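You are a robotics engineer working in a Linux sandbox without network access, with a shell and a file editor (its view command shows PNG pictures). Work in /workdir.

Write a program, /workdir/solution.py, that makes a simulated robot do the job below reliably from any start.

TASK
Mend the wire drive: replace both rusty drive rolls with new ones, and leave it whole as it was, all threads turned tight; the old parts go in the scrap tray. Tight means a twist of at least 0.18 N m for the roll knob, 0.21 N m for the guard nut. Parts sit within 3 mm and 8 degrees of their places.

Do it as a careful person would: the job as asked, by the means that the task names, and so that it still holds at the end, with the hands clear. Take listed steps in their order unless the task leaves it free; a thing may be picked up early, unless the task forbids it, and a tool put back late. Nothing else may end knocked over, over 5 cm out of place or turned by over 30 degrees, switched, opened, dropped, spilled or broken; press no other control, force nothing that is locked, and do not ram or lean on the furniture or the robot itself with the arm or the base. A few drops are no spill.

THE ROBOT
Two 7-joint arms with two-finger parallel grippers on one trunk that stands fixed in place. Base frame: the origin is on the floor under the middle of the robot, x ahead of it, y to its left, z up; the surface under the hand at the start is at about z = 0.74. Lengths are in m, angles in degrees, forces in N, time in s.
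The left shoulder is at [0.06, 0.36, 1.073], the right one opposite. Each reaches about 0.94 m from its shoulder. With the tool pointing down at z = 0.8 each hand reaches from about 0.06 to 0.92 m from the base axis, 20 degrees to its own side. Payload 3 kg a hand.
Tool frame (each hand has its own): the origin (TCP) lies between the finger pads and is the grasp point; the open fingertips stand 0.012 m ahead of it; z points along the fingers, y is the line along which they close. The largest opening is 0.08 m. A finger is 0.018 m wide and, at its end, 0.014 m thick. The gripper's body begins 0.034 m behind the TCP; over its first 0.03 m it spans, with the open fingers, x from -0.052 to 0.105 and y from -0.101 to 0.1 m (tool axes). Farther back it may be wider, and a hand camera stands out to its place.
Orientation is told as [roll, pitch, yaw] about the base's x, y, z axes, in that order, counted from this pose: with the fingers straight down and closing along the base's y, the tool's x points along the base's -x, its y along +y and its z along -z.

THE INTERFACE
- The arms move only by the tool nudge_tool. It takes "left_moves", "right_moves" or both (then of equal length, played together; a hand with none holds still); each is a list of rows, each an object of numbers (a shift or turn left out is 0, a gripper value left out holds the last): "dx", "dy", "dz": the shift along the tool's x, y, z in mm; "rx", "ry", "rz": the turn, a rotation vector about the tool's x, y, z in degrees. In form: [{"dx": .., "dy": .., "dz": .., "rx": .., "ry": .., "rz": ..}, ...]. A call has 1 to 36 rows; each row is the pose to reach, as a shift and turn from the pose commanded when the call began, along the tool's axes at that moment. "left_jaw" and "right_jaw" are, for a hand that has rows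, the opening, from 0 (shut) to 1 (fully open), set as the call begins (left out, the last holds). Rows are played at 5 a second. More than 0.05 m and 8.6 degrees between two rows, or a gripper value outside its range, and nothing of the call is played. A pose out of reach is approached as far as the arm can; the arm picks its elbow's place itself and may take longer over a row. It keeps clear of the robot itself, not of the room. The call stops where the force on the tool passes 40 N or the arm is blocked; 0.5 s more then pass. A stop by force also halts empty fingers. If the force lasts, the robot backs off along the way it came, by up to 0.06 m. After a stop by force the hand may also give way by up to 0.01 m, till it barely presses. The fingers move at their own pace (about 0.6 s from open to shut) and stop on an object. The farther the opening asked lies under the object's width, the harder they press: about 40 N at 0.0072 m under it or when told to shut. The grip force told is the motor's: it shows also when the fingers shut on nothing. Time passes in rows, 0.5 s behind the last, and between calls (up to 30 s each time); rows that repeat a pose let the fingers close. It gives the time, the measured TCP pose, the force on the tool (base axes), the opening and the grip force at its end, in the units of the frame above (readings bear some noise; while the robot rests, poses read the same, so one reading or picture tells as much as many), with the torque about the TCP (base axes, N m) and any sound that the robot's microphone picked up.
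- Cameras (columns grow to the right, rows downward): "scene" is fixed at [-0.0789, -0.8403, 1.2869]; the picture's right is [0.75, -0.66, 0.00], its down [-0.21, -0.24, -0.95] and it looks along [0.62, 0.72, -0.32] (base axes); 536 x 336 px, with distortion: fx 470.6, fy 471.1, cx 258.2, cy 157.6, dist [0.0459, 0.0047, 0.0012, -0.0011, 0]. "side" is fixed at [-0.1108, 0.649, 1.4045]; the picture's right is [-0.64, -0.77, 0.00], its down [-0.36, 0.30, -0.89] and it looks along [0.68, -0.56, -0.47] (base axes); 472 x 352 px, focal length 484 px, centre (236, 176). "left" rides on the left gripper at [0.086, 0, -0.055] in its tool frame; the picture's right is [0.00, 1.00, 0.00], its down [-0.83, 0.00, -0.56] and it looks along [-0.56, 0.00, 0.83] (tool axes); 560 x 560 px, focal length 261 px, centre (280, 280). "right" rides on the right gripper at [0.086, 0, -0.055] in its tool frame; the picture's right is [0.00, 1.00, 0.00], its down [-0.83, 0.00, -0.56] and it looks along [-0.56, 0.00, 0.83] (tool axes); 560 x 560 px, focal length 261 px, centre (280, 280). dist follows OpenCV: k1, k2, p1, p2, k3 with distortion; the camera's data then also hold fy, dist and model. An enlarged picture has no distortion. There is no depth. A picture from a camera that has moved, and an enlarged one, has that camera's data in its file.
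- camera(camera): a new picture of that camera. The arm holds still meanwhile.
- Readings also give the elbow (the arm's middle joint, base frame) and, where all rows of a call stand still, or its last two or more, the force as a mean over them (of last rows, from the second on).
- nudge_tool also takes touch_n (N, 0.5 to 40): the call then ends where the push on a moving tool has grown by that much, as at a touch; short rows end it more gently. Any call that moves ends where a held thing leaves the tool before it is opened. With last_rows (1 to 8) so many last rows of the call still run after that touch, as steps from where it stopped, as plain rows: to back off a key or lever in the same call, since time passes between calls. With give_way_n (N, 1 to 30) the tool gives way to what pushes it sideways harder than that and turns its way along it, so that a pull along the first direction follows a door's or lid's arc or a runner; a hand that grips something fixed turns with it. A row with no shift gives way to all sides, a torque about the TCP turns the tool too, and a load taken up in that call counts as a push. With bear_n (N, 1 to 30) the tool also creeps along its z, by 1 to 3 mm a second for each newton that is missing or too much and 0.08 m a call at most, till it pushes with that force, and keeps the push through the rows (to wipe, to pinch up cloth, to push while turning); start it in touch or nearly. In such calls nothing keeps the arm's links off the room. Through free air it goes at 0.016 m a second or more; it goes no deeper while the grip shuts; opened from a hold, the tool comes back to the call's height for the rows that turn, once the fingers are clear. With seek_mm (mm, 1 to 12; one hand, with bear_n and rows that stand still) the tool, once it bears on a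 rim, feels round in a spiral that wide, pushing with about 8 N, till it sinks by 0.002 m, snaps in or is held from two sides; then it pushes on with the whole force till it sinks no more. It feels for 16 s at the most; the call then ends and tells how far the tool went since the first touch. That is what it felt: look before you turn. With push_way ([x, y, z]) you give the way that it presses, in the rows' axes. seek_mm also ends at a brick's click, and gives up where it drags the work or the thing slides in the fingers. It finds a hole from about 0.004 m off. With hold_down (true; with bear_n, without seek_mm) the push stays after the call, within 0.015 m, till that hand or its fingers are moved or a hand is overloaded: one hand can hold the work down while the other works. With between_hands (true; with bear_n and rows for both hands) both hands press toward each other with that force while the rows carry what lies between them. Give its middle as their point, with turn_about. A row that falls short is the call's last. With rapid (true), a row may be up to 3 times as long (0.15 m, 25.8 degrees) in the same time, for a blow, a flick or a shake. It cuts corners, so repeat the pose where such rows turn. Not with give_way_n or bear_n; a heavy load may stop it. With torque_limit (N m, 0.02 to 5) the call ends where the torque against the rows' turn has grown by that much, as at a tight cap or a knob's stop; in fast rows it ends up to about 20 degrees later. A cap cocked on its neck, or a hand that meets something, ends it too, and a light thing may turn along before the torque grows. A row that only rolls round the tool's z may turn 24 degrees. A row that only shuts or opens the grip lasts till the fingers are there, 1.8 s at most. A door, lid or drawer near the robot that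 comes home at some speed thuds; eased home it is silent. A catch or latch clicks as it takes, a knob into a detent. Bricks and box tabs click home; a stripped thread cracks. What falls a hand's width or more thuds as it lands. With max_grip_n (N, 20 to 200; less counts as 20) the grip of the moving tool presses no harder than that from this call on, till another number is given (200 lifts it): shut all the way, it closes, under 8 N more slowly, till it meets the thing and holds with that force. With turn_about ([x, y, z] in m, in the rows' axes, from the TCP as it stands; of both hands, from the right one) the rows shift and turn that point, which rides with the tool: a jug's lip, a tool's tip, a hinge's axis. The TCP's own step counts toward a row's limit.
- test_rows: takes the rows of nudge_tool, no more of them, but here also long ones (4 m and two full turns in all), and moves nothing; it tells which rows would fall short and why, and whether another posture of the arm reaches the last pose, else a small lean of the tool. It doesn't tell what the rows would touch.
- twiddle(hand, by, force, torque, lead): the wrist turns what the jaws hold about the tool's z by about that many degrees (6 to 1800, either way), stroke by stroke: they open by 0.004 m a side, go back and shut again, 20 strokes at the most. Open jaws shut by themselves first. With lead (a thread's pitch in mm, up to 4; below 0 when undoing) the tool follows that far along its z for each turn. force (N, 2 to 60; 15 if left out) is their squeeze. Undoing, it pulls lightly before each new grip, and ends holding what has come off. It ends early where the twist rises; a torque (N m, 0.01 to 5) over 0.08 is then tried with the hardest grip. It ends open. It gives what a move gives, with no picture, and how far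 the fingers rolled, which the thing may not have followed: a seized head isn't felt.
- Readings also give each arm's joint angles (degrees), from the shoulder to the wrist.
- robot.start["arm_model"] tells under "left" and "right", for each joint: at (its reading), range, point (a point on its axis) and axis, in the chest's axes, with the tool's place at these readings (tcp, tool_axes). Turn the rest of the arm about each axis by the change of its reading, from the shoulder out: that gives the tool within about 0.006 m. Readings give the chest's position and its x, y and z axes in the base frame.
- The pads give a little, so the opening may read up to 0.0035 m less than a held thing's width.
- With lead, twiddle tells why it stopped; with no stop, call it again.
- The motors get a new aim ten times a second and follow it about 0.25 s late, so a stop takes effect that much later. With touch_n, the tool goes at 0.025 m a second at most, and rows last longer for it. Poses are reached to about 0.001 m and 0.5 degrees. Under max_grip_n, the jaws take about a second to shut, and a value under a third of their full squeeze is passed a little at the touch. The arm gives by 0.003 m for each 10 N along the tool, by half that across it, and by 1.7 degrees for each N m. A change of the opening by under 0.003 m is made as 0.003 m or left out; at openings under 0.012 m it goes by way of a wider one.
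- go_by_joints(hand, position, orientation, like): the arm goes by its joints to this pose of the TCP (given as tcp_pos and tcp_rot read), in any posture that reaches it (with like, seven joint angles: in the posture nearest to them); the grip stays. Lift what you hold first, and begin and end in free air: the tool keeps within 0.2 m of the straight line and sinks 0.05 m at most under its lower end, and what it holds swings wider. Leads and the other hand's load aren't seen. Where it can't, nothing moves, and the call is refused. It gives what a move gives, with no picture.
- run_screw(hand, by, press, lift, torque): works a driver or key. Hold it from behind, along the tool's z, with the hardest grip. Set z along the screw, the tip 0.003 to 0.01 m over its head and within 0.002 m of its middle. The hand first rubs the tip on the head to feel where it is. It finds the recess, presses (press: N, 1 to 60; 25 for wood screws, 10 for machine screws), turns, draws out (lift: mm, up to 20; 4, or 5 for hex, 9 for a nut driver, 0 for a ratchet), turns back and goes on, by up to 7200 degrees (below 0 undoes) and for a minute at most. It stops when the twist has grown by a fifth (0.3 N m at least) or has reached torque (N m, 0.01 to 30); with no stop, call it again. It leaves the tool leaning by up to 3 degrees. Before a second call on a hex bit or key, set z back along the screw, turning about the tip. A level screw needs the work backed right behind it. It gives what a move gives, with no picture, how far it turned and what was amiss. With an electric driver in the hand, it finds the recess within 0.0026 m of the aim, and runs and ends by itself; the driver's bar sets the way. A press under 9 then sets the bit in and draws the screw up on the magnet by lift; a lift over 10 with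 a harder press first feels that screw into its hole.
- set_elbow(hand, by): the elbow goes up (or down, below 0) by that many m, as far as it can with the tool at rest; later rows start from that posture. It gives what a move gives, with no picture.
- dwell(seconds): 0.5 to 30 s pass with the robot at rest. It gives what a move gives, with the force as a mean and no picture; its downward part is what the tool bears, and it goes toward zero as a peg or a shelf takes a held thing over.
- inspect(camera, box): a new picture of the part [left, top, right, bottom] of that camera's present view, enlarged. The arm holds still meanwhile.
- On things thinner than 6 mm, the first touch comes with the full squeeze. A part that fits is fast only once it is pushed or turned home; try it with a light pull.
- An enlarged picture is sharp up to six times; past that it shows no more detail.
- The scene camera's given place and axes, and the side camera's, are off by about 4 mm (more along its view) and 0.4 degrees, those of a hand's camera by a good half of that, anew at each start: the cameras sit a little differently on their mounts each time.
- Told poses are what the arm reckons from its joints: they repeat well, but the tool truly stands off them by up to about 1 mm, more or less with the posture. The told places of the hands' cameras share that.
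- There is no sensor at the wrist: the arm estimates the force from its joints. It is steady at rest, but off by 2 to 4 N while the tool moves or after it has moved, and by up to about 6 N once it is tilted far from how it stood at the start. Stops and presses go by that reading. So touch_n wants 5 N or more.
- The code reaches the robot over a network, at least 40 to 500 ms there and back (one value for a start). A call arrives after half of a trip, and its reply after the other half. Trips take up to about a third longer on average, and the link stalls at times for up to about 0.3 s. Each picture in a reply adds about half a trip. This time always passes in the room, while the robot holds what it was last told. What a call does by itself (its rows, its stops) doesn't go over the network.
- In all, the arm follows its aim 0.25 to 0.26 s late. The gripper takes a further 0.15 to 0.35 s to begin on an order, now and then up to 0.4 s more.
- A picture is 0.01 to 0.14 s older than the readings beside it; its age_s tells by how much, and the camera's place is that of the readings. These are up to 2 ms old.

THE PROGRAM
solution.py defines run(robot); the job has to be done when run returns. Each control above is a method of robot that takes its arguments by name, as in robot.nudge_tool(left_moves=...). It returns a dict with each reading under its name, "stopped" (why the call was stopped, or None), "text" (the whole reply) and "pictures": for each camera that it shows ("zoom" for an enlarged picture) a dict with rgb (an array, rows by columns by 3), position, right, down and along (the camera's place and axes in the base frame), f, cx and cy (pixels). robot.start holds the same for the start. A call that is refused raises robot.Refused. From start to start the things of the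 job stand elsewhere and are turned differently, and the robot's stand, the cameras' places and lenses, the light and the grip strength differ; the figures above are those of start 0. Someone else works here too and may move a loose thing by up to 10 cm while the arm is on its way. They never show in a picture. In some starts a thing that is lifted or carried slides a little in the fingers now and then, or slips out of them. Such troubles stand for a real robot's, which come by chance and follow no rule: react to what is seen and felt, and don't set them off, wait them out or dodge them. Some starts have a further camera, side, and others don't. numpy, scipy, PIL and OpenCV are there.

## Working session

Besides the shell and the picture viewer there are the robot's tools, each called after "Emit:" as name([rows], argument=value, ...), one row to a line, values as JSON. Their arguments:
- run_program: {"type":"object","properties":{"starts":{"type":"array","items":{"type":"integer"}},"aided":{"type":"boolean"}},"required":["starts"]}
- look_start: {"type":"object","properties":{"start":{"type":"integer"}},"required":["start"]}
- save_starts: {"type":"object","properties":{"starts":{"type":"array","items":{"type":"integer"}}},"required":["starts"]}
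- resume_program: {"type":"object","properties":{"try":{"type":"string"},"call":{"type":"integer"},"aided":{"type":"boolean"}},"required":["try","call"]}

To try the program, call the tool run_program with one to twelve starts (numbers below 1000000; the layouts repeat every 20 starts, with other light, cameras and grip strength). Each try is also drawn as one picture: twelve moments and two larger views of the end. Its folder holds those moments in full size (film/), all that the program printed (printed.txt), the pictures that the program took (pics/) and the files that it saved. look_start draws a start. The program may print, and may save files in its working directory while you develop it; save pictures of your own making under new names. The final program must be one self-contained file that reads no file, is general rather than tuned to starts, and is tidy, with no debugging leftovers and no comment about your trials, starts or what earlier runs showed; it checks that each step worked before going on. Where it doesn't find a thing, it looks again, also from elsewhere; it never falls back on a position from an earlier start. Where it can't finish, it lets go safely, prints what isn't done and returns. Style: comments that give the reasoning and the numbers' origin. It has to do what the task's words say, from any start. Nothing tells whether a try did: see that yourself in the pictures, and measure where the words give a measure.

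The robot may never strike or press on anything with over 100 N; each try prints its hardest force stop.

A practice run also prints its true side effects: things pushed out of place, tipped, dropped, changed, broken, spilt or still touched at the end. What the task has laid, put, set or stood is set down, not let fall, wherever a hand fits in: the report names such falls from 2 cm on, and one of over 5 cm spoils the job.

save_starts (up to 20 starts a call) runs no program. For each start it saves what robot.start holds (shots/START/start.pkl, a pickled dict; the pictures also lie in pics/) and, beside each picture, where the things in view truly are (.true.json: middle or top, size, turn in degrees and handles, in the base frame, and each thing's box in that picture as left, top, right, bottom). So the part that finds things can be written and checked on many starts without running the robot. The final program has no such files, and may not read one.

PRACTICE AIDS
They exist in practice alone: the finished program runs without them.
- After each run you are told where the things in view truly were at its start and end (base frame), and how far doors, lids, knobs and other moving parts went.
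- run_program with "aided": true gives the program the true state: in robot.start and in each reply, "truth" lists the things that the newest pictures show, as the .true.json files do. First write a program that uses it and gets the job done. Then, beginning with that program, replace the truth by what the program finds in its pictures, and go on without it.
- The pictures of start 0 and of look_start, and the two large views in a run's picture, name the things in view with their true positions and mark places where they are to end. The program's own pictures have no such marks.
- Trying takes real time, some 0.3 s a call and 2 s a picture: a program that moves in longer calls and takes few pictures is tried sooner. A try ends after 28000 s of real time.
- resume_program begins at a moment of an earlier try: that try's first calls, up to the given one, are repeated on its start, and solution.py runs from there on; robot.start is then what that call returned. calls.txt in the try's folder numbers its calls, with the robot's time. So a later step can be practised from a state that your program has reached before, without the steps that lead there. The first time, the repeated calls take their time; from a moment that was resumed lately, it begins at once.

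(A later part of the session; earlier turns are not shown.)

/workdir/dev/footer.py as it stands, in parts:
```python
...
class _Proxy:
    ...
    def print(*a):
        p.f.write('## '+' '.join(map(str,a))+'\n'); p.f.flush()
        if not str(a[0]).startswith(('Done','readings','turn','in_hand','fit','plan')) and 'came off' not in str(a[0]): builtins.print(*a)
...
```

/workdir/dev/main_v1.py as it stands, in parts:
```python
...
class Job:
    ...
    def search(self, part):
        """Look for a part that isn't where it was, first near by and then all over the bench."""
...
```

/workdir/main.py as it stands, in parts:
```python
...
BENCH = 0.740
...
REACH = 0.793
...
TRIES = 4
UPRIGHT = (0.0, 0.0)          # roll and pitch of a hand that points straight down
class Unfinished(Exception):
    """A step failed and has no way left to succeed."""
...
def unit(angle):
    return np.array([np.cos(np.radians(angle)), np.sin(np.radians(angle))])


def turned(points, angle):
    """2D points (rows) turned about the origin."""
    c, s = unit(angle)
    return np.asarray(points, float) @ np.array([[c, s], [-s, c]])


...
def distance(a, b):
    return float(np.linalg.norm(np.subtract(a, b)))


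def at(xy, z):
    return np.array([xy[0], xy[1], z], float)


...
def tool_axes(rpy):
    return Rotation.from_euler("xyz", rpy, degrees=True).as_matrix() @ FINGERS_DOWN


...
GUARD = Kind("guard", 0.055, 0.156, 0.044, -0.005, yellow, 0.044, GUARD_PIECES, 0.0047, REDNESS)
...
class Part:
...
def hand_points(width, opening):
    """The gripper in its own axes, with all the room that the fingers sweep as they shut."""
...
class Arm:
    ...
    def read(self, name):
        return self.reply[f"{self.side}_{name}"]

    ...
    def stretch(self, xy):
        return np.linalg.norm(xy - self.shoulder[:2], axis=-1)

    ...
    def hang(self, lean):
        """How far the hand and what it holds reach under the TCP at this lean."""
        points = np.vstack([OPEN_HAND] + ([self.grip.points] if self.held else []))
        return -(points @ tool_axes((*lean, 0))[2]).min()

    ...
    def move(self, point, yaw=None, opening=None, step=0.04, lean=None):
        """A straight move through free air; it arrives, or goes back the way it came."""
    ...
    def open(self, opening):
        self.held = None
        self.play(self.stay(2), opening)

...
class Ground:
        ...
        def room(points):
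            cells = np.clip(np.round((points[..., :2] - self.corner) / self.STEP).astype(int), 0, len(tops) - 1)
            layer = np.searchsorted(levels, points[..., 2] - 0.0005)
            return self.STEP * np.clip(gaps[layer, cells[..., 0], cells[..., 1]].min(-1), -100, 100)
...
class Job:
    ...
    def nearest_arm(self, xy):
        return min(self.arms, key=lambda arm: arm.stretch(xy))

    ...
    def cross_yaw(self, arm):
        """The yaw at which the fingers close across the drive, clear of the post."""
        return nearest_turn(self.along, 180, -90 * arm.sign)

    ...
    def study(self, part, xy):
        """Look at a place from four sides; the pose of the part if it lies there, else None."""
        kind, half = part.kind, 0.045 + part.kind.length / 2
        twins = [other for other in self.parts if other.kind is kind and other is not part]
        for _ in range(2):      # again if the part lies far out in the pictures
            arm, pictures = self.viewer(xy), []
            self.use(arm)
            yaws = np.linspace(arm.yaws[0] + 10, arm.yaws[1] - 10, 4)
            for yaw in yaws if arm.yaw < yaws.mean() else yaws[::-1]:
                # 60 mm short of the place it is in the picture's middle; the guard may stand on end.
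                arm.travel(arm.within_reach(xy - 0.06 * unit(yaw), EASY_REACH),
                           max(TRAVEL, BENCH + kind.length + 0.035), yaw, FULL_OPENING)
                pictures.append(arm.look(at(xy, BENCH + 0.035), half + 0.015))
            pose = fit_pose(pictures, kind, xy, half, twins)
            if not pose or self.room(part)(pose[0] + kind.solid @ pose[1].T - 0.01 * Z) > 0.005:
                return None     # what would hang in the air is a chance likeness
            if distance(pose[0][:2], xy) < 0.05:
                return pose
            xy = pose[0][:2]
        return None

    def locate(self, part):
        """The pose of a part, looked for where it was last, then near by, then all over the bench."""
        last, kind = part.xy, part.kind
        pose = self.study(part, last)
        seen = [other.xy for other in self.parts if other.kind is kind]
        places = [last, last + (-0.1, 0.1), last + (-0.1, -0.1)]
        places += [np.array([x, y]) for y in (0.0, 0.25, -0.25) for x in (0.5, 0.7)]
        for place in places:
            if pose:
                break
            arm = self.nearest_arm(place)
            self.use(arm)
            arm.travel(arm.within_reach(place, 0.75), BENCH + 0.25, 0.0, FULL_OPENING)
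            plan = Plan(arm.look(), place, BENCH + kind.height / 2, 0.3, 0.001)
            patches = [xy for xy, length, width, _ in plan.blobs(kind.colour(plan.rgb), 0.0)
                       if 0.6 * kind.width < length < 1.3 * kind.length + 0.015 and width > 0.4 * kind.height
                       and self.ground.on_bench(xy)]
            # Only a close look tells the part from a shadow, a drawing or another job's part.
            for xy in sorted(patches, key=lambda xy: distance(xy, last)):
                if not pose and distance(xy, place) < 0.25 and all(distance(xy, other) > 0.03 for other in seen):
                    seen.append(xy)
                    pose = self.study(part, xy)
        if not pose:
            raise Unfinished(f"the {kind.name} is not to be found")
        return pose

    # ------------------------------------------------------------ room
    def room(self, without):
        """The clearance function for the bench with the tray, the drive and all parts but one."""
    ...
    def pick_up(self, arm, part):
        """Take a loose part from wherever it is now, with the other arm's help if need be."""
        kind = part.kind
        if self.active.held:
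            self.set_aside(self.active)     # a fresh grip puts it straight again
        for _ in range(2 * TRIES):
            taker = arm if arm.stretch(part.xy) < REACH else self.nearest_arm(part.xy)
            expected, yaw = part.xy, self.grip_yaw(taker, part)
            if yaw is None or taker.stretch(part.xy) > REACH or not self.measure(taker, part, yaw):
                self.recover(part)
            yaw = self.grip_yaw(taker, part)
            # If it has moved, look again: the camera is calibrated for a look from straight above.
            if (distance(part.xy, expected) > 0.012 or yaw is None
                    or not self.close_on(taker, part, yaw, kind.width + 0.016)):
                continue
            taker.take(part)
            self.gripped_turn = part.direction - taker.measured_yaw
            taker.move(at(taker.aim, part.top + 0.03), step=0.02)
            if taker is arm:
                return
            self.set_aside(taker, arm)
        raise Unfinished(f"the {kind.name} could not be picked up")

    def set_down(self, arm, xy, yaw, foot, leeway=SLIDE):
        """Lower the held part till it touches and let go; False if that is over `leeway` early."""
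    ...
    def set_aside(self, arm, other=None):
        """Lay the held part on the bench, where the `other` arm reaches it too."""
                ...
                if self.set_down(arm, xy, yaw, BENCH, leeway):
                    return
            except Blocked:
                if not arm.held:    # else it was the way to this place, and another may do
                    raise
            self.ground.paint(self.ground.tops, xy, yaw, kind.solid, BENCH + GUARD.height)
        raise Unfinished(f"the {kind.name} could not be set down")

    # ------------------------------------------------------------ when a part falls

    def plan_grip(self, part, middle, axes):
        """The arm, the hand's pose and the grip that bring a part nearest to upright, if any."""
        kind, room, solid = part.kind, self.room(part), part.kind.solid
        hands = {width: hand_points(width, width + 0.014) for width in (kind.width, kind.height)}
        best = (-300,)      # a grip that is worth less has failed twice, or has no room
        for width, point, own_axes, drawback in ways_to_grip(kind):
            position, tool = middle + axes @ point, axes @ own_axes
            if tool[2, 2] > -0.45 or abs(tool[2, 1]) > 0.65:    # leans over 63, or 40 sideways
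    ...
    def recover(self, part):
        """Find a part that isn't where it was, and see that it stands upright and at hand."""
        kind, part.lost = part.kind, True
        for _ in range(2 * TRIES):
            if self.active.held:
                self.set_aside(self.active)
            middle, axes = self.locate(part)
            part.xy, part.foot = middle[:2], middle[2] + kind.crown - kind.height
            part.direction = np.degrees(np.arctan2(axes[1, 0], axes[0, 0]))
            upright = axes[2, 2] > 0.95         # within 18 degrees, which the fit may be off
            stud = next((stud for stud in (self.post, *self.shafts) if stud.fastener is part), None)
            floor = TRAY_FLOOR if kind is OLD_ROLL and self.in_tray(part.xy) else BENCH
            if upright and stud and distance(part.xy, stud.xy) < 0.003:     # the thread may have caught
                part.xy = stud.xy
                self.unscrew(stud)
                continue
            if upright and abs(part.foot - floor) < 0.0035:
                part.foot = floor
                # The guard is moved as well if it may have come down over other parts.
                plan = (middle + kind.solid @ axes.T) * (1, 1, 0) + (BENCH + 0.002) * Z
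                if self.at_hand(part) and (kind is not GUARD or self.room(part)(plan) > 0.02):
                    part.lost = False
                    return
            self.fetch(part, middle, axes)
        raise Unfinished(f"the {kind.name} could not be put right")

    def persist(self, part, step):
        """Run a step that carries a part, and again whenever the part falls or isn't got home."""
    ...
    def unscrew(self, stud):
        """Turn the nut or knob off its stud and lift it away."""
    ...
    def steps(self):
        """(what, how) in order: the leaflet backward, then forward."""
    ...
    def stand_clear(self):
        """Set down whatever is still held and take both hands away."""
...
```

View /workdir/v/m577.png

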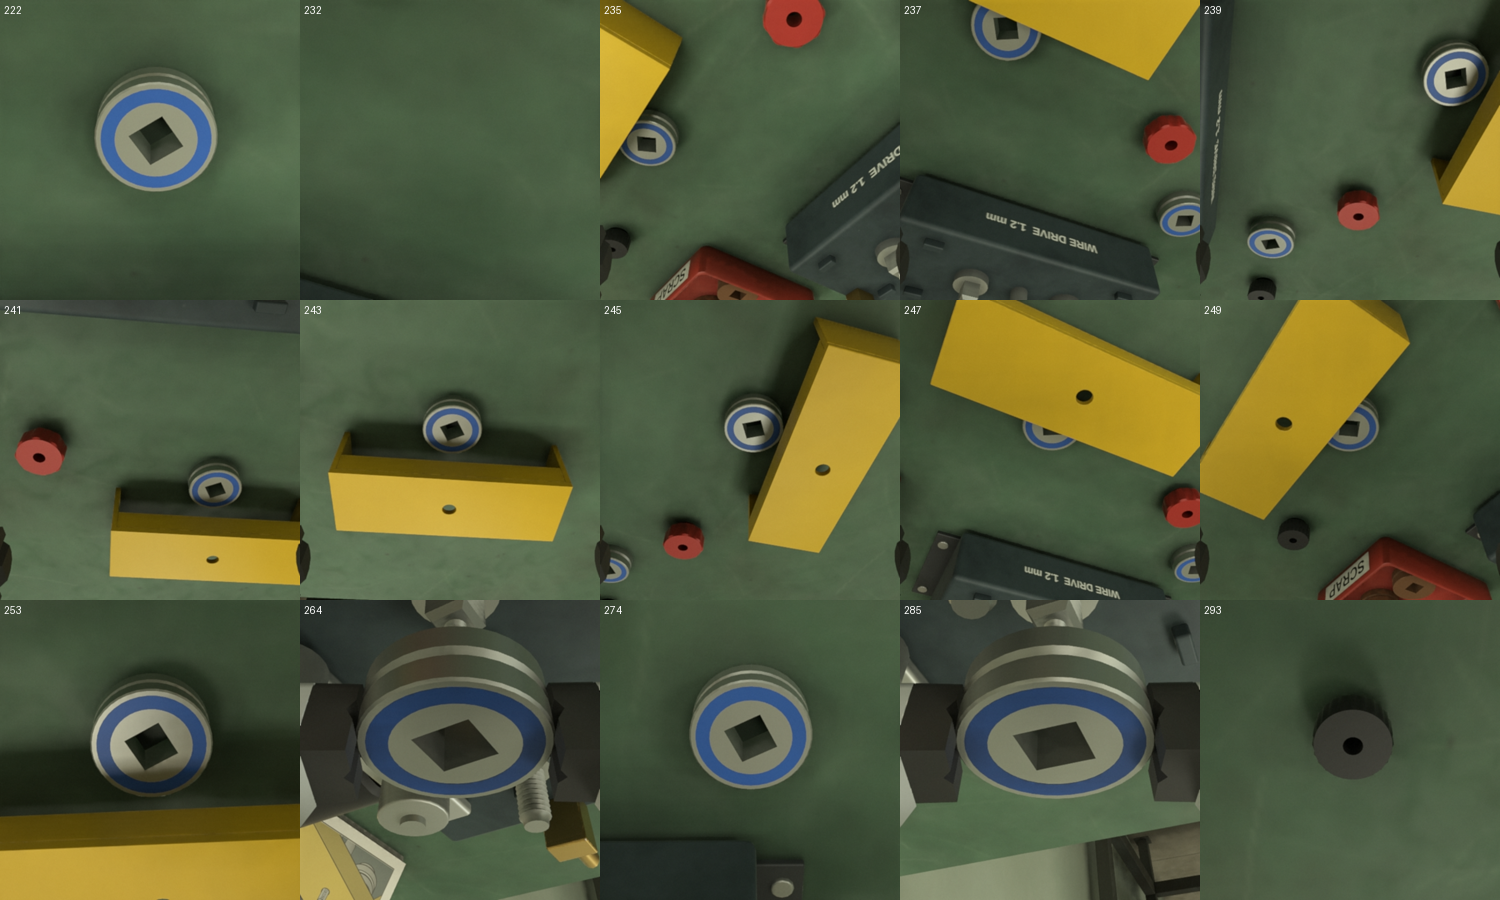

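```bash
cd /workdir && cat > dev/x_lift.py <<'EOF'


def run(robot):
    arm=Arm(robot,'right')
    def tr(tag):
        r=robot.camera(camera='scene')
        print(tag,np.round(arm.position,4),round(arm.yaw),arm.read('opening'),[(t['name'],t['centre'],t['yaw'],t['tilt']) for t in r['truth'] if t['name'] in('roll guard','new drive roll')])
    tr('start')
    for k in range(4):
        arm.move(arm.aim+0.02*Z,step=.02); tr('up')
EOF
cat main.py dev/x_lift.py > solution.py
```

```text
(no output)
```

Emit:
resume_program(try="038_start577", call=259, aided=true)

```text
start 577: the program ran to its end; ended at 543 s after 9 calls; force stops 0; side effects: wd roll0 is still touched; picture: runs/039_start577/film.png
truly, at the start (base frame, m): new drive roll middle [0.586, -0.087, 0.747], turned 123.0 degrees; new drive roll middle [0.623, 0.048, 0.747], turned 26.0 degrees; roll guard middle [0.716, -0.055, 0.812], turned -90.0 degrees; guard nut middle [0.716, -0.055, 0.844], turned -90.0 degrees; rusty drive roll middle [0.716, -0.016, 0.803], turned -90.0 degrees; rusty drive roll middle [0.716, -0.094, 0.803], turned -90.0 degrees; scrap tray top [0.696, -0.28, 0.744], turned -90.0 degrees; stop pin middle [0.638, -0.486, 0.775], turned -90.0 degrees; star knob middle [0.646, -0.413, 0.753], turned -90.0 degrees; stop pin middle [0.7, -0.486, 0.775], turned -90.0 degrees; stop pin middle [0.638, -0.544, 0.775], turned -90.0 degrees; scrap tray middle [0.696, -0.28, 0.755], turned -90.0 degrees; star knob middle [0.736, -0.413, 0.753], turned -90.0 degrees; stop pin middle [0.7, -0.544, 0.775], turned -90.0 degrees; stop pin middle [0.762, -0.486, 0.775], turned -90.0 degrees; stop pin middle [0.762, -0.544, 0.775], turned -90.0 degrees
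truly, at the end (base frame, m): new drive roll middle [0.534, -0.139, 0.826], turned 118.0 degrees; new drive roll middle [0.623, 0.048, 0.747], turned 26.0 degrees; roll guard middle [0.478, -0.141, 0.762], turned -92.0 degrees; roll knob middle [0.621, 0.13, 0.748], turned -37.0 degrees; roll knob middle [0.56, -0.259, 0.748], turned -144.0 degrees; guard nut middle [0.561, -0.011, 0.75], turned -110.0 degrees; rusty drive roll middle [0.686, -0.304, 0.751], turned -90.0 degrees; rusty drive roll middle [0.687, -0.252, 0.751], turned -86.0 degrees; scrap tray top [0.696, -0.28, 0.744], turned -90.0 degrees; scrap tray middle [0.696, -0.28, 0.755], turned -90.0 degrees; star knob middle [0.646, -0.413, 0.753], turned -90.0 degrees; star knob middle [0.736, -0.413, 0.753], turned -90.0 degrees; stop pin middle [0.638, -0.486, 0.775], turned -90.0 degrees; stop pin middle [0.7, -0.486, 0.775], turned -90.0 degrees; stop pin middle [0.762, -0.486, 0.775], turned -90.0 degrees; stop pin middle [0.638, -0.544, 0.775], turned -90.0 degrees
start [ 0.5343 -0.1386  0.7552] 178 0.0391 [('new drive roll', [0.534, -0.139, 0.747], 118.0, 0), ('new drive roll', [0.623, 0.048, 0.747], 26.0, 0), ('roll guard', [0.49, -0.141, 0.762], -90.0, 0)]
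up [ 0.5338 -0.1386  0.7751] 178 0.0391 [('new drive roll', [0.534, -0.139, 0.767], 118.0, 0), ('new drive roll', [0.623, 0.048, 0.747], 26.0, 0), ('roll guard', [0.491, -0.141, 0.766], -90.0, 9)]
up [ 0.5342 -0.1392  0.7948] 178 0.0391 [('new drive roll', [0.534, -0.139, 0.786], 118.0, 0), ('new drive roll', [0.623, 0.048, 0.747], 26.0, 0), ('roll guard', [0.478, -0.141, 0.762], -92.0, 0)]
up [ 0.5341 -0.139   0.8145] 178 0.0391 [('new drive roll', [0.534, -0.139, 0.806], 118.0, 0), ('new drive roll', [0.623, 0.048, 0.747], 26.0, 0), ('roll guard', [0.478, -0.141, 0.762], -92.0, 0)]
up [ 0.5349 -0.1393  0.8348] 178 0.0391 [('new drive roll', [0.535, -0.139, 0.826], 118.0, 0), ('new drive roll', [0.623, 0.048, 0.747], 26.0, 0), ('roll guard', [0.478, -0.141, 0.762], -92.0, 0)]
```

```bash
cd /workdir && cp main.py dev/main_v5.py && cp main.py solution.py && python - <<'EOF'
s=open('main.py').read()
def rep(a,b):
    global s
    assert s.count(a)==1,(s.count(a),a)
    s=s.replace(a,b)
rep('''    def locate(self, part):
        """The pose of a part, looked for where it was last, then near by, then all over the bench."""
        last, kind = part.xy, part.kind
''','''    def search(self, part, last):
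        """The pose of a part or None, looked for at a place, then near by, then all over the bench."""
        kind = part.kind
''')
rep('''        seen = [other.xy for other in self.parts if other.kind is kind]
''','''        seen = [last] + [other.xy for other in self.parts if other.kind is kind and other is not part]
''')
rep('''        if not pose:
            raise Unfinished(f"the {kind.name} is not to be found")
        return pose
''','''        return pose

    def locate(self, part):
        """The pose of a part. One that is nowhere to be seen may lie under the guard."""
        pose = self.search(part, part.xy)
        if not pose and self.guard_may_hinder(part):
            pose = self.search(part, self.shift_guard())
        if not pose:
            raise Unfinished(f"the {part.kind.name} is not to be found")
        return pose
''')
rep('''        for _ in range(2 * TRIES):
            taker = arm if''','''        for attempt in range(2 * TRIES):
            if attempt == TRIES and self.guard_may_hinder(part):    # it may have been moved into the way
                self.shift_guard()
            taker = arm if''')
rep('''    # ------------------------------------------------------------ when a part falls
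''','''    def guard_may_hinder(self, part):
        return part is not self.guard and self.guard.loose

    def under_guard(self, part):
        """Whether a part lies under the loose guard, or within 20 mm: a finger's room."""
        offset = np.abs(turned(part.xy - self.guard.xy, -self.guard.direction))
        near = (offset < (np.array([GUARD.length, GUARD.width]) + part.kind.width) / 2 + 0.02).all()
        return self.guard_may_hinder(part) and near and part.top < self.guard.top

    def shift_guard(self):
        """Set the loose guard down at another bare place; gives the place where it stood."""
        arm, guard = self.post.arm, self.guard
        vacated = Part(GUARD, guard.xy)

        def step():
            self.pick_up(arm, guard)
            vacated.xy, vacated.direction = guard.xy, guard.direction
            self.parts.append(vacated)      # keeps free_spot off it
            try:
                self.set_aside(arm)
            finally:
                self.parts.remove(vacated)
            return True
        print("Moving the guard out of the way.")
        self.persist(guard, step)
        return vacated.xy

    # ------------------------------------------------------------ when a part falls
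''')
rep('''                self.unscrew(stud)
                continue
            if upright and abs''','''                self.unscrew(stud)
                continue
            if self.under_guard(part):      # lifting the part would tip it over
                self.shift_guard()
                continue
            if upright and abs''')
open('main.py','w').write(s)
EOF
python dev/unused.py main.py; awk 'length>120' main.py; cat dev/x_juggle.py; sed -n '/def search/,/def room/p' main.py
```

```text
unused def run

N_DROPS=8
def run(robot):
    import pickle,time
    global fit_pose
    job=Job(robot)
    rng=np.random.default_rng(int(1e4*abs(robot.start['left_tcp_pos'][0])+1e5*abs(robot.start['right_tcp_pos'][1]))+SEED)
    of=fit_pose; cnt=[0]
    def fp(pictures,kind,xy,half,twins):
        t0=time.time(); r=of(pictures,kind,xy,half,twins); cnt[0]+=1
        name={'guard':'roll guard','new roll':'new drive roll','rusty roll':'rusty drive roll'}.get(kind.name,kind.name)
        tr=[t for t in robot.last.get('truth',[]) if t['name']==name]
        pickle.dump(dict(pics=[{**{k:p[k] for k in('position','right','down','along','f','cx','cy')},'png':cv2.imencode('.png',p['rgb'])[1]} for p in pictures],kind=kind.name,xy=xy,half=half,twins=[(t.xy,t.foot,t.direction) for t in twins],truth=tr,fit=r),open('study%02d.pkl'%cnt[0],'wb'))
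        print('readings study',cnt[0],'%.1fs'%(time.time()-t0),None if r is None else (np.round(r[0]*1000),'tilt %.0f'%np.degrees(np.arccos(r[1][2,2]))),[(np.round(np.array(t['centre'])*1000),t['tilt']) for t in tr])
        return r
    fit_pose=fp
    for what,how in job.steps()[:4]: how()
    parts=[job.post.fastener,job.guard,job.guard,job.shafts[0].fastener,job.shafts[0].fastener,job.new_rolls[0],job.old_rolls[0],job.post.fastener]
    rng.shuffle(parts); gone=[]; out=[]
    for part in parts[:N_DROPS]:
        if part in gone: continue
        t0=job.active.reply['clock']
        def grab():
            arm=job.nearest_arm(part.xy)
            if not part.loose: job.lift_off(arm,part,job.shafts[0])
            else: job.pick_up(arm,part)
            over=rng.random()<.75
            xy=job.post.xy+(rng.uniform([-.07,-.09],[.01,.09]) if over else rng.uniform([-.2,-.12],[-.1,.12]))
            xy=arm.within_reach(xy,.72)
            pitch=0. if over and rng.random()<.7 else -rng.uniform(40,75)
            arm.travel(xy,TRAVEL,job.cross_yaw(arm)+rng.uniform(-20,20),lean=(0.,pitch))
            print('readings THROW',part.kind.name,over,pitch)
            arm.open(FULL_OPENING); part.xy,part.lost=arm.position[:2],True
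            arm.rise(POST_TOP); return True
        try:
            job.persist(part,grab); n0=cnt[0]
            job.persist(part,lambda:True); out.append('%s:%d'%(part.kind.name.replace(' ','_'),cnt[0]-n0))
        except (Unfinished,robot.Refused) as e:
            out.append('[%s FAIL@%d %s]'%(part.kind.name,robot.n,e)); gone.append(part); print('readings FAIL',e); job.stand_clear()
    print(' '.join(out))
    job.stand_clear()
SEED=2
    def search(self, part, last):
        """The pose of a part or None, looked for at a place, then near by, then all over the bench."""
        kind = part.kind
        pose = self.study(part, last)
        seen = [last] + [other.xy for other in self.parts if other.kind is kind and other is not part]
        places = [last, last + (-0.1, 0.1), last + (-0.1, -0.1)]
        places += [np.array([x, y]) for y in (0.0, 0.25, -0.25) for x in (0.5, 0.7)]
        for place in places:
            if pose:
                break
            arm = self.nearest_arm(place)
            self.use(arm)
            arm.travel(arm.within_reach(place, 0.75), BENCH + 0.25, 0.0, FULL_OPENING)
            plan = Plan(arm.look(), place, BENCH + kind.height / 2, 0.3, 0.001)
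            patches = [xy for xy, length, width, _ in plan.blobs(kind.colour(plan.rgb), 0.0)
                       if 0.6 * kind.width < length < 1.3 * kind.length + 0.015 and width > 0.4 * kind.height
                       and self.ground.on_bench(xy)]
            # Only a close look tells the part from a shadow, a drawing or another job's part.
            for xy in sorted(patches, key=lambda xy: distance(xy, last)):
                if not pose and distance(xy, place) < 0.25 and all(distance(xy, other) > 0.03 for other in seen):
                    seen.append(xy)
                    pose = self.study(part, xy)
        return pose

    def locate(self, part):
        """The pose of a part. One that is nowhere to be seen may lie under the guard."""
        pose = self.search(part, part.xy)
        if not pose and self.guard_may_hinder(part):
            pose = self.search(part, self.shift_guard())
        if not pose:
            raise Unfinished(f"the {part.kind.name} is not to be found")
        return pose

    # ------------------------------------------------------------ room

    def room(self, without):
```

```bash
cd /workdir && cat > dev/x_under.py <<'EOF'


def run(robot):
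    job=Job(robot)
    rng=np.random.default_rng(int(1e4*abs(robot.start['left_tcp_pos'][0])+1e5*abs(robot.start['right_tcp_pos'][1])))
    for what,how in job.steps()[:3]: how()
    parts=[job.post.fastener,job.shafts[0].fastener,job.new_rolls[int(rng.integers(2))]]
    modes=['hidden','edge','stale']; rng.shuffle(modes); out=[]
    for part,mode in zip(parts,modes):
        guard=job.guard; arm=job.post.arm; old=[None]
        def put():
            job.pick_up(arm,guard); old[0]=guard.xy,guard.direction
            job.parts.remove(part); room=job.room(guard); job.parts.append(part)
            off={'hidden':rng.uniform(0,.008),'edge':.0275+part.kind.width/2-rng.uniform(.002,.012),'stale':.0275+part.kind.width/2+.003}[mode]
            best=(-9,)
            for turn in range(-80,81,10):
                yaw=job.cross_yaw(arm)+turn
                if not arm.yaws[0]<yaw<arm.yaws[1]: continue
                for sg in(1,-1):
                    for al in (-.04,0,.04) if mode=='hidden' else (-.04,.04):
                        xy=part.xy+sg*off*unit(yaw+90)+al*unit(yaw)
                        if arm.stretch(xy)>REACH: continue
                        ax=tool_axes((0,0,yaw)); p=at(xy,BENCH+arm.hang(UPRIGHT))
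                        g=min(room((p+arm.grip.points@ax.T)*(1,1,0)+(BENCH+.002)*Z),room(p+hand_points(.055,.08)@ax.T))
                        best=max(best,(g,tuple(xy),yaw))
            if best[0]<.004: job.set_aside(arm); old[0]=None; return True
            if not job.set_down(arm,np.array(best[1]),best[2],BENCH): return False
            return True
        try:
            job.persist(guard,put)
            if old[0] is None: out.append('%s/%s:skipped'%(part.kind.name,mode)); continue
            print('readings CASE',part.kind.name,mode,robot.n); n0=robot.n
            if mode=='stale': guard.xy=guard.xy+.08*(guard.xy-part.xy)/distance(guard.xy,part.xy)
            else: part.xy=part.xy+.07*(part.xy-guard.xy+(0,1e-4))/distance(guard.xy,part.xy+(0,1e-4))
            def step():
                a=job.nearest_arm(part.xy); job.pick_up(a,part); job.set_aside(a); return True
            job.persist(part,step); out.append('%s/%s:%d-%d'%(part.kind.name,mode,n0,robot.n))
            if mode=='stale': job.shift_guard()
        except (Unfinished,robot.Refused) as e:
            out.append('[%s/%s FAIL@%d %s]'%(part.kind.name,mode,robot.n,e)); job.stand_clear()
    print('; '.join(out))
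    job.stand_clear()
EOF
cat main.py dev/x_under.py dev/footer.py > solution.py
```

```text
(no output)
```

Emit:
run_program(starts=[2,4,7,10,16,17], aided=true)

```text
start 2: the program ran to its end; ended at 685 s after 371 calls; force stops 1, the hardest at 40 N; side effects: none; picture: runs/040_start2/film.png
truly, at the start (base frame, m): new drive roll middle [0.517, -0.011, 0.747], turned 3.0 degrees; new drive roll middle [0.677, 0.234, 0.747], turned 9.0 degrees; roll guard middle [0.666, -0.005, 0.812], turned -90.0 degrees; guard nut middle [0.666, -0.005, 0.844], turned -90.0 degrees; rusty drive roll middle [0.666, 0.034, 0.803], turned -90.0 degrees; rusty drive roll middle [0.666, -0.044, 0.803], turned -90.0 degrees; scrap tray top [0.646, -0.23, 0.744], turned -90.0 degrees; scrap tray middle [0.646, -0.23, 0.755], turned -90.0 degrees; star knob middle [0.596, -0.363, 0.753], turned -90.0 degrees; stop pin middle [0.588, -0.436, 0.775], turned -90.0 degrees; star knob middle [0.686, -0.363, 0.753], turned -90.0 degrees; stop pin middle [0.65, -0.436, 0.775], turned -90.0 degrees; stop pin middle [0.588, -0.494, 0.775], turned -90.0 degrees; stop pin middle [0.712, -0.436, 0.775], turned -90.0 degrees; stop pin middle [0.65, -0.494, 0.775], turned -90.0 degrees
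truly, at the end (base frame, m): new drive roll middle [0.5, -0.009, 0.747], turned 89.0 degrees; new drive roll middle [0.677, 0.234, 0.747], turned 9.0 degrees; roll guard middle [0.44, 0.13, 0.762], turned -90.0 degrees; roll knob middle [0.666, 0.034, 0.818], turned -90.0 degrees; roll knob middle [0.666, -0.044, 0.818], turned -90.0 degrees; guard nut middle [0.549, 0.12, 0.75], turned -105.0 degrees; rusty drive roll middle [0.666, 0.034, 0.803], turned -90.0 degrees; rusty drive roll middle [0.666, -0.044, 0.803], turned -90.0 degrees; scrap tray top [0.646, -0.23, 0.744], turned -90.0 degrees; stop pin middle [0.588, -0.494, 0.775], turned -90.0 degrees; stop pin middle [0.588, -0.436, 0.775], turned -90.0 degrees; stop pin middle [0.65, -0.494, 0.775], turned -90.0 degrees; stop pin middle [0.65, -0.436, 0.775], turned -90.0 degrees; star knob middle [0.596, -0.363, 0.753], turned -90.0 degrees
Moving the guard out of the way.
Moving the guard out of the way.
Moving the guard out of the way.
Trying again, for the new roll slipped out of the left hand.
guard nut/stale:89-212; roll knob/edge:skipped; new roll/hidden:264-366
real 423

start 4: the program ran to its end; ended at 695 s after 394 calls; force stops 0; side effects: none; picture: runs/040_start4/film.png
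truly, at the start (base frame, m): new drive roll middle [0.698, 0.306, 0.747], turned -70.0 degrees; new drive roll middle [0.603, 0.275, 0.747], turned -63.0 degrees; roll guard middle [0.716, 0.095, 0.812], turned -90.0 degrees; guard nut middle [0.716, 0.095, 0.844], turned -90.0 degrees; rusty drive roll middle [0.716, 0.134, 0.803], turned -90.0 degrees; rusty drive roll middle [0.716, 0.056, 0.803], turned -90.0 degrees; scrap tray top [0.696, -0.13, 0.744], turned -90.0 degrees; star knob middle [0.646, -0.263, 0.753], turned -90.0 degrees; scrap tray middle [0.696, -0.13, 0.755], turned -90.0 degrees; stop pin middle [0.638, -0.336, 0.775], turned -90.0 degrees; star knob middle [0.736, -0.263, 0.753], turned -90.0 degrees; stop pin middle [0.7, -0.336, 0.775], turned -90.0 degrees; stop pin middle [0.762, -0.336, 0.775], turned -90.0 degrees; stop pin middle [0.638, -0.394, 0.775], turned -90.0 degrees; stop pin middle [0.7, -0.394, 0.775], turned -90.0 degrees; stop pin middle [0.824, -0.336, 0.775], turned -90.0 degrees
truly, at the end (base frame, m): new drive roll middle [0.7, 0.311, 0.747], turned -90.0 degrees; new drive roll middle [0.603, 0.275, 0.747], turned -63.0 degrees; roll guard middle [0.51, 0.271, 0.762], turned 90.0 degrees; roll knob middle [0.716, 0.134, 0.818], turned -90.0 degrees; roll knob middle [0.716, 0.056, 0.818], turned -90.0 degrees; guard nut middle [0.56, 0.092, 0.75], turned -88.0 degrees; rusty drive roll middle [0.716, 0.134, 0.803], turned -90.0 degrees; rusty drive roll middle [0.716, 0.056, 0.803], turned -90.0 degrees; scrap tray top [0.696, -0.13, 0.744], turned -90.0 degrees; stop pin middle [0.638, -0.394, 0.775], turned -90.0 degrees
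Moving the guard out of the way.
Moving the guard out of the way.
Trying again, for the guard slipped out of the left hand.
Moving the guard out of the way.
guard nut/stale:90-189; roll knob/edge:skipped; new roll/hidden:314-390
real 446

start 7: the program ran to its end; ended at 371 s after 209 calls; force stops 0; side effects: none; picture: runs/040_start7/film.png
truly, at the start (base frame, m): new drive roll middle [0.777, 0.15, 0.747], turned 8.0 degrees; new drive roll middle [0.692, 0.121, 0.747], turned -151.0 degrees; roll guard middle [0.766, -0.055, 0.812], turned -90.0 degrees; guard nut middle [0.766, -0.055, 0.844], turned -90.0 degrees; rusty drive roll middle [0.766, -0.016, 0.803], turned -90.0 degrees; rusty drive roll middle [0.766, -0.094, 0.803], turned -90.0 degrees; scrap tray top [0.746, -0.28, 0.744], turned -90.0 degrees; star knob middle [0.696, -0.413, 0.753], turned -90.0 degrees; stop pin middle [0.688, -0.486, 0.775], turned -90.0 degrees; scrap tray middle [0.746, -0.28, 0.755], turned -90.0 degrees; stop pin middle [0.75, -0.486, 0.775], turned -90.0 degrees; stop pin middle [0.688, -0.544, 0.775], turned -90.0 degrees
truly, at the end (base frame, m): new drive roll middle [0.777, 0.15, 0.747], turned 8.0 degrees; new drive roll middle [0.692, 0.121, 0.747], turned -151.0 degrees; roll guard middle [0.57, -0.21, 0.762], turned -90.0 degrees; roll knob middle [0.766, -0.016, 0.818], turned -90.0 degrees; roll knob middle [0.766, -0.094, 0.818], turned -90.0 degrees; guard nut middle [0.61, -0.06, 0.75], turned -83.0 degrees; rusty drive roll middle [0.766, -0.016, 0.803], turned -90.0 degrees; rusty drive roll middle [0.766, -0.094, 0.803], turned -90.0 degrees; scrap tray top [0.746, -0.28, 0.744], turned -90.0 degrees; stop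 pin middle [0.688, -0.544, 0.775], turned -90.0 degrees; stop pin middle [0.688, -0.486, 0.775], turned -90.0 degrees
Moving the guard out of the way.
guard nut/hidden:89-171; roll knob/edge:skipped; new roll/stale:skipped
real 236

start 10: the program ran to its end; ended at 501 s after 275 calls; force stops 0; side effects: none; picture: runs/040_start10/film.png
truly, at the start (base frame, m): new drive roll middle [0.67, 0.137, 0.747], turned 31.0 degrees; new drive roll middle [0.51, -0.061, 0.747], turned 21.0 degrees; roll guard middle [0.716, -0.055, 0.812], turned -90.0 degrees; guard nut middle [0.716, -0.055, 0.844], turned -90.0 degrees; rusty drive roll middle [0.716, -0.016, 0.803], turned -90.0 degrees; rusty drive roll middle [0.716, -0.094, 0.803], turned -90.0 degrees; scrap tray top [0.696, -0.28, 0.744], turned -90.0 degrees; star knob middle [0.646, -0.413, 0.753], turned -90.0 degrees; stop pin middle [0.638, -0.486, 0.775], turned -90.0 degrees; scrap tray middle [0.696, -0.28, 0.755], turned -90.0 degrees; stop pin middle [0.638, -0.544, 0.775], turned -90.0 degrees; stop pin middle [0.7, -0.486, 0.775], turned -90.0 degrees; star knob middle [0.736, -0.413, 0.753], turned -90.0 degrees; wire drive leaflet middle [0.984, 0.007, 0.873], turned -89.0 degrees
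truly, at the end (base frame, m): new drive roll middle [0.67, 0.14, 0.747], turned -1.0 degrees; new drive roll middle [0.51, -0.061, 0.747], turned 21.0 degrees; roll guard middle [0.479, 0.131, 0.762], turned -90.0 degrees; roll knob middle [0.716, -0.016, 0.818], turned -90.0 degrees; roll knob middle [0.716, -0.094, 0.818], turned -90.0 degrees; guard nut middle [0.6, 0.069, 0.75], turned -87.0 degrees; rusty drive roll middle [0.716, -0.016, 0.803], turned -90.0 degrees; rusty drive roll middle [0.716, -0.094, 0.803], turned -90.0 degrees; scrap tray top [0.696, -0.28, 0.744], turned -90.0 degrees; stop pin middle [0.638, -0.544, 0.775], turned -90.0 degrees; stop pin middle [0.638, -0.486, 0.775], turned -90.0 degrees; stop pin middle [0.7, -0.544, 0.775], turned -90.0 degrees
Moving the guard out of the way.
Moving the guard out of the way.
guard nut/stale:89-119; roll knob/edge:skipped; new roll/hidden:196-271
real 322

start 16: the program ran to its end; ended at 432 s after 244 calls; force stops 0; side effects: none; picture: runs/040_start16/film.png
truly, at the start (base frame, m): new drive roll middle [0.736, 0.132, 0.747], turned 66.0 degrees; new drive roll middle [0.638, 0.06, 0.747], turned 71.0 degrees; roll guard middle [0.766, -0.105, 0.812], turned -90.0 degrees; guard nut middle [0.766, -0.105, 0.844], turned -90.0 degrees; rusty drive roll middle [0.766, -0.066, 0.803], turned -90.0 degrees; rusty drive roll middle [0.766, -0.144, 0.803], turned -90.0 degrees; scrap tray top [0.746, -0.33, 0.744], turned -90.0 degrees; star knob middle [0.696, -0.463, 0.753], turned -90.0 degrees; stop pin middle [0.688, -0.536, 0.775], turned -90.0 degrees; scrap tray middle [0.746, -0.33, 0.755], turned -90.0 degrees; stop pin middle [0.688, -0.594, 0.775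], turned -90.0 degrees; stop pin middle [0.75, -0.536, 0.775], turned -90.0 degrees; star knob middle [0.786, -0.463, 0.753], turned -90.0 degrees; stop pin middle [0.75, -0.594, 0.775], turned -90.0 degrees; stop pin middle [0.812, -0.536, 0.775], turned -90.0 degrees
truly, at the end (base frame, m): new drive roll middle [0.736, 0.132, 0.747], turned 66.0 degrees; new drive roll middle [0.638, 0.06, 0.747], turned 71.0 degrees; roll guard middle [0.501, -0.23, 0.762], turned 90.0 degrees; roll knob middle [0.766, -0.066, 0.818], turned -90.0 degrees; roll knob middle [0.766, -0.144, 0.818], turned -90.0 degrees; guard nut middle [0.61, -0.1, 0.75], turned -93.0 degrees; rusty drive roll middle [0.766, -0.066, 0.803], turned -90.0 degrees; rusty drive roll middle [0.766, -0.144, 0.803], turned -90.0 degrees; scrap tray top [0.746, -0.33, 0.744], turned -90.0 degrees; stop pin middle [0.688, -0.594, 0.775], turned -90.0 degrees; stop pin middle [0.688, -0.536, 0.775], turned -90.0 degrees
Moving the guard out of the way.
Moving the guard out of the way.
guard nut/stale:89-189; roll knob/edge:skipped; new roll/hidden:skipped
real 291

start 17: the program ran to its end; ended at 782 s after 391 calls; force stops 0; side effects: none; picture: runs/040_start17/film.png
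truly, at the start (base frame, m): new drive roll middle [0.586, -0.087, 0.747], turned 123.0 degrees; new drive roll middle [0.623, 0.048, 0.747], turned 26.0 degrees; roll guard middle [0.716, -0.055, 0.812], turned -90.0 degrees; guard nut middle [0.716, -0.055, 0.844], turned -90.0 degrees; rusty drive roll middle [0.716, -0.016, 0.803], turned -90.0 degrees; rusty drive roll middle [0.716, -0.094, 0.803], turned -90.0 degrees; scrap tray top [0.696, -0.28, 0.744], turned -90.0 degrees; stop pin middle [0.638, -0.486, 0.775], turned -90.0 degrees; star knob middle [0.646, -0.413, 0.753], turned -90.0 degrees; stop pin middle [0.7, -0.486, 0.775], turned -90.0 degrees; stop pin middle [0.638, -0.544, 0.775], turned -90.0 degrees; star knob middle [0.736, -0.413, 0.753], turned -90.0 degrees; stop pin middle [0.7, -0.544, 0.775], turned -90.0 degrees; scrap tray middle [0.696, -0.28, 0.755], turned -90.0 degrees; stop pin middle [0.762, -0.486, 0.775], turned -90.0 degrees; stop pin middle [0.762, -0.544, 0.775], turned -90.0 degrees
truly, at the end (base frame, m): new drive roll middle [0.55, -0.101, 0.747], turned -170.0 degrees; new drive roll middle [0.623, 0.048, 0.747], turned 26.0 degrees; roll guard middle [0.55, -0.26, 0.762], turned -90.0 degrees; roll knob middle [0.716, -0.016, 0.818], turned -90.0 degrees; roll knob middle [0.716, -0.094, 0.818], turned -90.0 degrees; guard nut middle [0.54, -0.01, 0.75], turned -136.0 degrees; rusty drive roll middle [0.716, -0.016, 0.803], turned -90.0 degrees; rusty drive roll middle [0.716, -0.094, 0.803], turned -90.0 degrees; scrap tray top [0.696, -0.28, 0.744], turned -90.0 degrees; stop pin middle [0.638, -0.544, 0.775], turned -90.0 degrees; stop pin middle [0.638, -0.486, 0.775], turned -90.0 degrees; stop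 pin middle [0.7, -0.544, 0.775], turned -90.0 degrees
Trying again, for the guard slipped out of the right hand.
Moving the guard out of the way.
Trying again, for the guard nut slipped out of the left hand.
Trying again, for the guard slipped out of the right hand.
Moving the guard out of the way.
guard nut/edge:175-256; roll knob/stale:skipped; new roll/hidden:310-387
real 480
```

```bash
cd /workdir && grep -n "STOP\[" runs/040_start2/log.txt | grep -v "STOP\[touch" | cut -c1-330; echo; grep -B3 "## Trying" runs/040_start{2,4,17}/log.txt | cut -c10-260
```

```text
63:58 118s R set_down/lower/feel {'touch_n': 6} p549.8,119.6,757.0 r0.0,-0.1,89.7 F0,-1,-2 Tz0.08 o32.5/43 STOP[stopped in row 17 (right hand): touch]  <guard_nut 550,121,750 y-92 t0>
75:70 141s R set_down/lower/feel {'touch_n': 6} p500.8,-160.5,780.4 r0.0,0.0,89.8 F1,1,-0 Tz0.18 o54.6/43 STOP[stopped in row 17 (right hand): touch]  <roll_guard 501,-160,762 y-90 t0>
93:87 170s R set_down/lower/feel {'touch_n': 6} p503.8,160.4,780.2 r0.0,0.0,89.7 F1,-0,-2 Tz0.05 o54.6/43 STOP[stopped in row 19 (right hand): touch]  <roll_guard 504,162,762 y-90 t0>
113:106 204s L move/follow/<genexpr> {'left_jaw': 0.6} p547.4,119.4,796.1 r-0.5,0.2,-90.3 F-1,0,1 Tz0.05 o48.1/0 STOP[stopped in row 3 (left hand): the force on the tool passed its limit at 40 N (the readings are from after the stop); cp is now the measured one] ['stops so far: 1, the hardest at 40 N'] <roll_guard 503,162,762 y-
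121:112 210s L close_on/lower/feel {'touch_n': 10} p550.2,121.3,796.3 r0.0,0.0,-90.4 F-1,1,0 Tz0.03 o48.1/0 STOP[stopped in row 4 (left hand): touch] ['stops so far: 1, the hardest at 40 N']
128:118 216s L close_on/lower/feel {'touch_n': 10} p550.1,120.3,796.4 r0.0,0.1,-90.4 F-1,0,1 Tz0.12 o48.1/0 STOP[stopped in row 4 (left hand): touch] ['stops so far: 1, the hardest at 40 N']
135:124 222s L close_on/lower/feel {'touch_n': 10} p550.1,120.5,796.4 r-0.3,-0.1,-90.3 F-1,1,0 Tz0.12 o48.1/0 STOP[stopped in row 4 (left hand): touch] ['stops so far: 1, the hardest at 40 N']
142:130 228s L close_on/lower/feel {'touch_n': 10} p550.4,121.0,796.4 r0.3,0.0,-90.3 F-1,2,2 Tz0.05 o48.1/0 STOP[stopped in row 4 (left hand): touch] ['stops so far: 1, the hardest at 40 N']
182:166 308s L set_down/lower/feel {'touch_n': 6} p460.2,160.0,779.5 r0.2,-0.1,-90.5 F-1,1,0 Tz0.13 o54.6/43 STOP[stopped in row 17 (left hand): touch] ['stops so far: 1, the hardest at 40 N'] <roll_guard 460,160,762 y-90 t0>
212:194 359s R set_down/lower/feel {'touch_n': 6} p430.1,-38.4,778.4 r0.2,-0.1,89.6 F1,2,0 Tz0.05 o54.6/43 STOP[stopped in row 17 (right hand): touch] ['stops so far: 1, the hardest at 40 N'] <roll_guard 430,-38,762 y-90 t0>
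229:210 392s L set_down/lower/feel {'touch_n': 6} p550.7,119.2,754.6 r-0.3,-0.3,-90.5 F-1,1,0 Tz0.11 o31.7/43 STOP[stopped in row 19 (left hand): touch] ['stops so far: 1, the hardest at 40 N'] <guard_nut 551,120,750 y-105 t1>
249:228 427s R set_down/lower/feel {'touch_n': 6} p440.9,-239.4,779.4 r0.0,-0.1,89.8 F2,2,0 Tz0.02 o54.6/43 STOP[stopped in row 18 (right hand): touch] ['stops so far: 1, the hardest at 40 N'] <roll_guard 441,-240,762 y-90 t0>
267:245 454s R set_down/lower/feel {'touch_n': 6} p440.5,-240.0,778.8 r0.0,0.0,89.8 F-1,-1,4 Tz-0.06 o54.6/43 STOP[stopped in row 17 (right hand): touch] ['stops so far: 1, the hardest at 40 N'] <roll_guard 440,-239,762 y-90 t0>
285:262 482s R set_down/lower/feel {'touch_n': 6} p499.2,-46.9,779.3 r-0.1,0.0,59.7 F2,-1,0 Tz0.09 o54.6/43 STOP[stopped in row 17 (right hand): touch] ['stops so far: 1, the hardest at 40 N'] <roll_guard 499,-46,762 y-121 t0>
340:313 573s R set_down/lower/feel {'touch_n': 6} p440.4,130.0,779.1 r-0.1,-0.1,90.0 F1,1,1 Tz0.02 o54.6/43 STOP[stopped in row 17 (right hand): touch] ['stops so far: 1, the hardest at 40 N'] <roll_guard 440,130,762 y-90 t0>
368:339 623s L move/follow/<genexpr>  p499.8,-9.9,803.1 r-0.1,0.0,-90.3 F-1,1,-0 Tz0.08 o0.0/32 STOP[stopped in row 4 (left hand): the held thing left the tool; cp is now the measured one] ['stops so far: 1, the hardest at 40 N'] <new_roll 499,-10,747 y88 t0>
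396:364 672s R set_down/lower/feel {'touch_n': 6} p500.3,-9.5,755.1 r0.1,-0.2,89.6 F-1,-2,0 Tz-0.04 o39.0/42 STOP[stopped in row 17 (right hand): touch] ['stops so far: 1, the hardest at 40 N'] <new_roll 500,-9,747 y89 t0>

start2/log.txt-337 618s L move/follow/<genexpr>  p517.3,-9.4,902.7 r-0.1,0.1,-176.7 F-1,-0,-1 Tz-0.05 o39.0/44  ['stops so far: 1, the hardest at 40 N'] <new_roll 517,-9,895 y3 t0>
start2/log.txt-338 622s L move/follow/<genexpr>  p500.5,-10.5,903.2 r-0.1,0.0,-90.2 F-2,-0,-1 Tz-0.19 o39.0/43  ['stops so far: 1, the hardest at 40 N'] <new_roll 501,-11,895 y90 t0>
start2/log.txt-339 623s L move/follow/<genexpr>  p499.8,-9.9,803.1 r-0.1,0.0,-90.3 F-1,1,-0 Tz0.08 o0.0/32 STOP[stopped in row 4 (left hand): the held thing left the tool; cp is now the measured one] ['stops so far: 1, the hardest at 40 N'] <new_roll 
start2/log.txt:## Trying again, for the new roll slipped out of the left hand.

start4/log.txt-234 400s L move/follow/<genexpr>  p430.1,10.0,814.3 r0.1,0.3,-89.5 F2,-1,0 Tz0.08 o54.9/34   <roll_guard 430,10,797 y-90 t0>
start4/log.txt-235 402s L move/follow/<genexpr>  p430.0,9.8,903.0 r-0.2,0.1,-90.0 F3,-1,-0 Tz-0.11 o54.9/34   <roll_guard 430,10,885 y-90 t0>
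start4/log.txt-236 404s L move/follow/<genexpr>  p550.7,143.6,902.4 r-0.3,0.1,-63.6 F1,-0,2 Tz-0.09 o0.0/26 STOP[stopped in row 5 (left hand): the held thing left the tool; cp is now the measured one] ['heard: thud'] <roll_guard 418,32,762 y-73 t180>
start4/log.txt:## Trying again, for the guard slipped out of the left hand.

start17/log.txt-83 168s R move/follow/<genexpr>  p489.8,-129.6,814.0 r0.0,0.0,89.5 F0,1,-2 Tz-0.11 o54.7/36   <roll_guard 490,-129,797 y-90 t0>
start17/log.txt-84 170s R move/follow/<genexpr>  p489.9,-129.1,902.9 r0.0,-0.1,90.1 F1,-0,-1 Tz-0.13 o54.7/36   <roll_guard 490,-129,886 y-90 t0>
start17/log.txt-85 171s R move/follow/<genexpr>  p518.2,-3.8,903.3 r0.0,-0.1,82.6 F0,1,-0 Tz0.00 o0.0/24 STOP[stopped in row 4 (right hand): the held thing left the tool; cp is now the measured one] ['heard: thud'] <roll_guard 522,-28,762 y-94 t0> <gu
start17/log.txt:## Trying again, for the guard slipped out of the right hand.

start17/log.txt-228 472s L move/follow/<genexpr>  p539.8,19.9,902.8 r0.1,49.8,-90.1 F1,0,1 Tz-0.05 o31.7/36   <guard_nut 540,21,899 y-137 t19>
start17/log.txt-229 473s L move/follow/<genexpr>  p540.3,20.5,804.9 r-0.2,50.0,-90.2 F1,-1,1 Tz-0.06 o31.7/36   <guard_nut 541,22,801 y-137 t19>
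start17/log.txt-230 476s L set_down/lower/feel {'touch_n': 6} p540.6,20.4,765.4 r-0.2,50.0,-90.1 F2,0,2 Tz0.16 o0.0/28 STOP[stopped in row 11 (left hand): the held thing left the tool; cp is now the measured one]  <guard_nut 541,-10,750 y-134 t0>
start17/log.txt:## Trying again, for the guard nut slipped out of the left hand.

start17/log.txt-265 543s R close_on/lower/feel {'touch_n': 10} p428.4,129.0,778.8 r0.0,0.2,90.1 F0,1,1 Tz0.03 o70.6/0  
start17/log.txt-266 545s R pick_up/close_on/shut {'right_jaw': 0.0} p428.4,128.9,778.8 r0.1,0.2,90.1 F0,1,0 Tz0.01 o54.7/36   <roll_guard 429,129,762 y-90 t0>
start17/log.txt-267 547s R move/follow/<genexpr>  p429.0,129.0,813.9 r0.0,0.2,90.1 F-0,1,0 Tz-0.14 o28.1/0 STOP[stopped in row 3 (right hand): the held thing left the tool; cp is now the measured one]  <roll_guard 410,127,762 y-92 t0>
start17/log.txt:## Trying again, for the guard slipped out of the right hand.
```

```bash
cd /workdir && for r in 027 028 029 030 031 032 040; do n=$(cat runs/${r}_start*/log.txt 2>/dev/null | grep -E "shut .*o5[345]\.[0-9]/" | wc -l); g=$(cat runs/${r}_start*/log.txt 2>/dev/null| grep -c "the guard slipped"); rl=$(cat runs/${r}_start*/log.txt 2>/dev/null| grep -E "shut .*o3[89]\.[0-9]/" | wc -l); rs=$(cat runs/${r}_start*/log.txt 2>/dev/null| grep -c "roll slipped"); k=$(cat runs/${r}_start*/log.txt 2>/dev/null| grep -cE "(nut|knob) slipped"); echo "$r guard grips $n slips $g | roll grips $rl slips $rs | nut/knob slips $k"; done
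python - <<'EOF'
import re,glob
# how far the held guard sat under its place in the fingers, from the truth in the logs
for run,off in (('029',14),('030',14),('032',14),('040',17)):
    d=[]
    for f in glob.glob('runs/%s_start*/log.txt'%run):
        worst=None
        for l in open(f):
            m=re.search(r' p([-\d.]+),([-\d.]+),([-\d.]+) r([-\d.]+),([-\d.]+),.* o(5[345])\.\d/(\d+).*<roll_guard ([-\d]+),([-\d]+),([-\d]+) y\S+ t(\d+)',l)
            if m and int(m[7])>20 and abs(float(m[5]))<2 and float(m[3])>800 and int(m[11])<30:
                s=float(m[3])-int(m[10])-off; worst=s if worst is None else max(worst,s)
            elif ' o7' in l and worst is not None: d.append(round(worst)); worst=None
    print(run,len(d),sorted(x for x in d if x>2))
EOF
```

```text
027 guard grips 0 slips 0 | roll grips 0 slips 0 | nut/knob slips 0
028 guard grips 47 slips 2 | roll grips 20 slips 0 | nut/knob slips 1
029 guard grips 15 slips 0 | roll grips 32 slips 1 | nut/knob slips 1
030 guard grips 24 slips 0 | roll grips 54 slips 0 | nut/knob slips 2
031 guard grips 4 slips 1 | roll grips 0 slips 0 | nut/knob slips 0
032 guard grips 57 slips 4 | roll grips 21 slips 1 | nut/knob slips 3
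040 guard grips 47 slips 3 | roll grips 5 slips 1 | nut/knob slips 1
029 15 []
030 24 []
032 31 []
040 44 []
```

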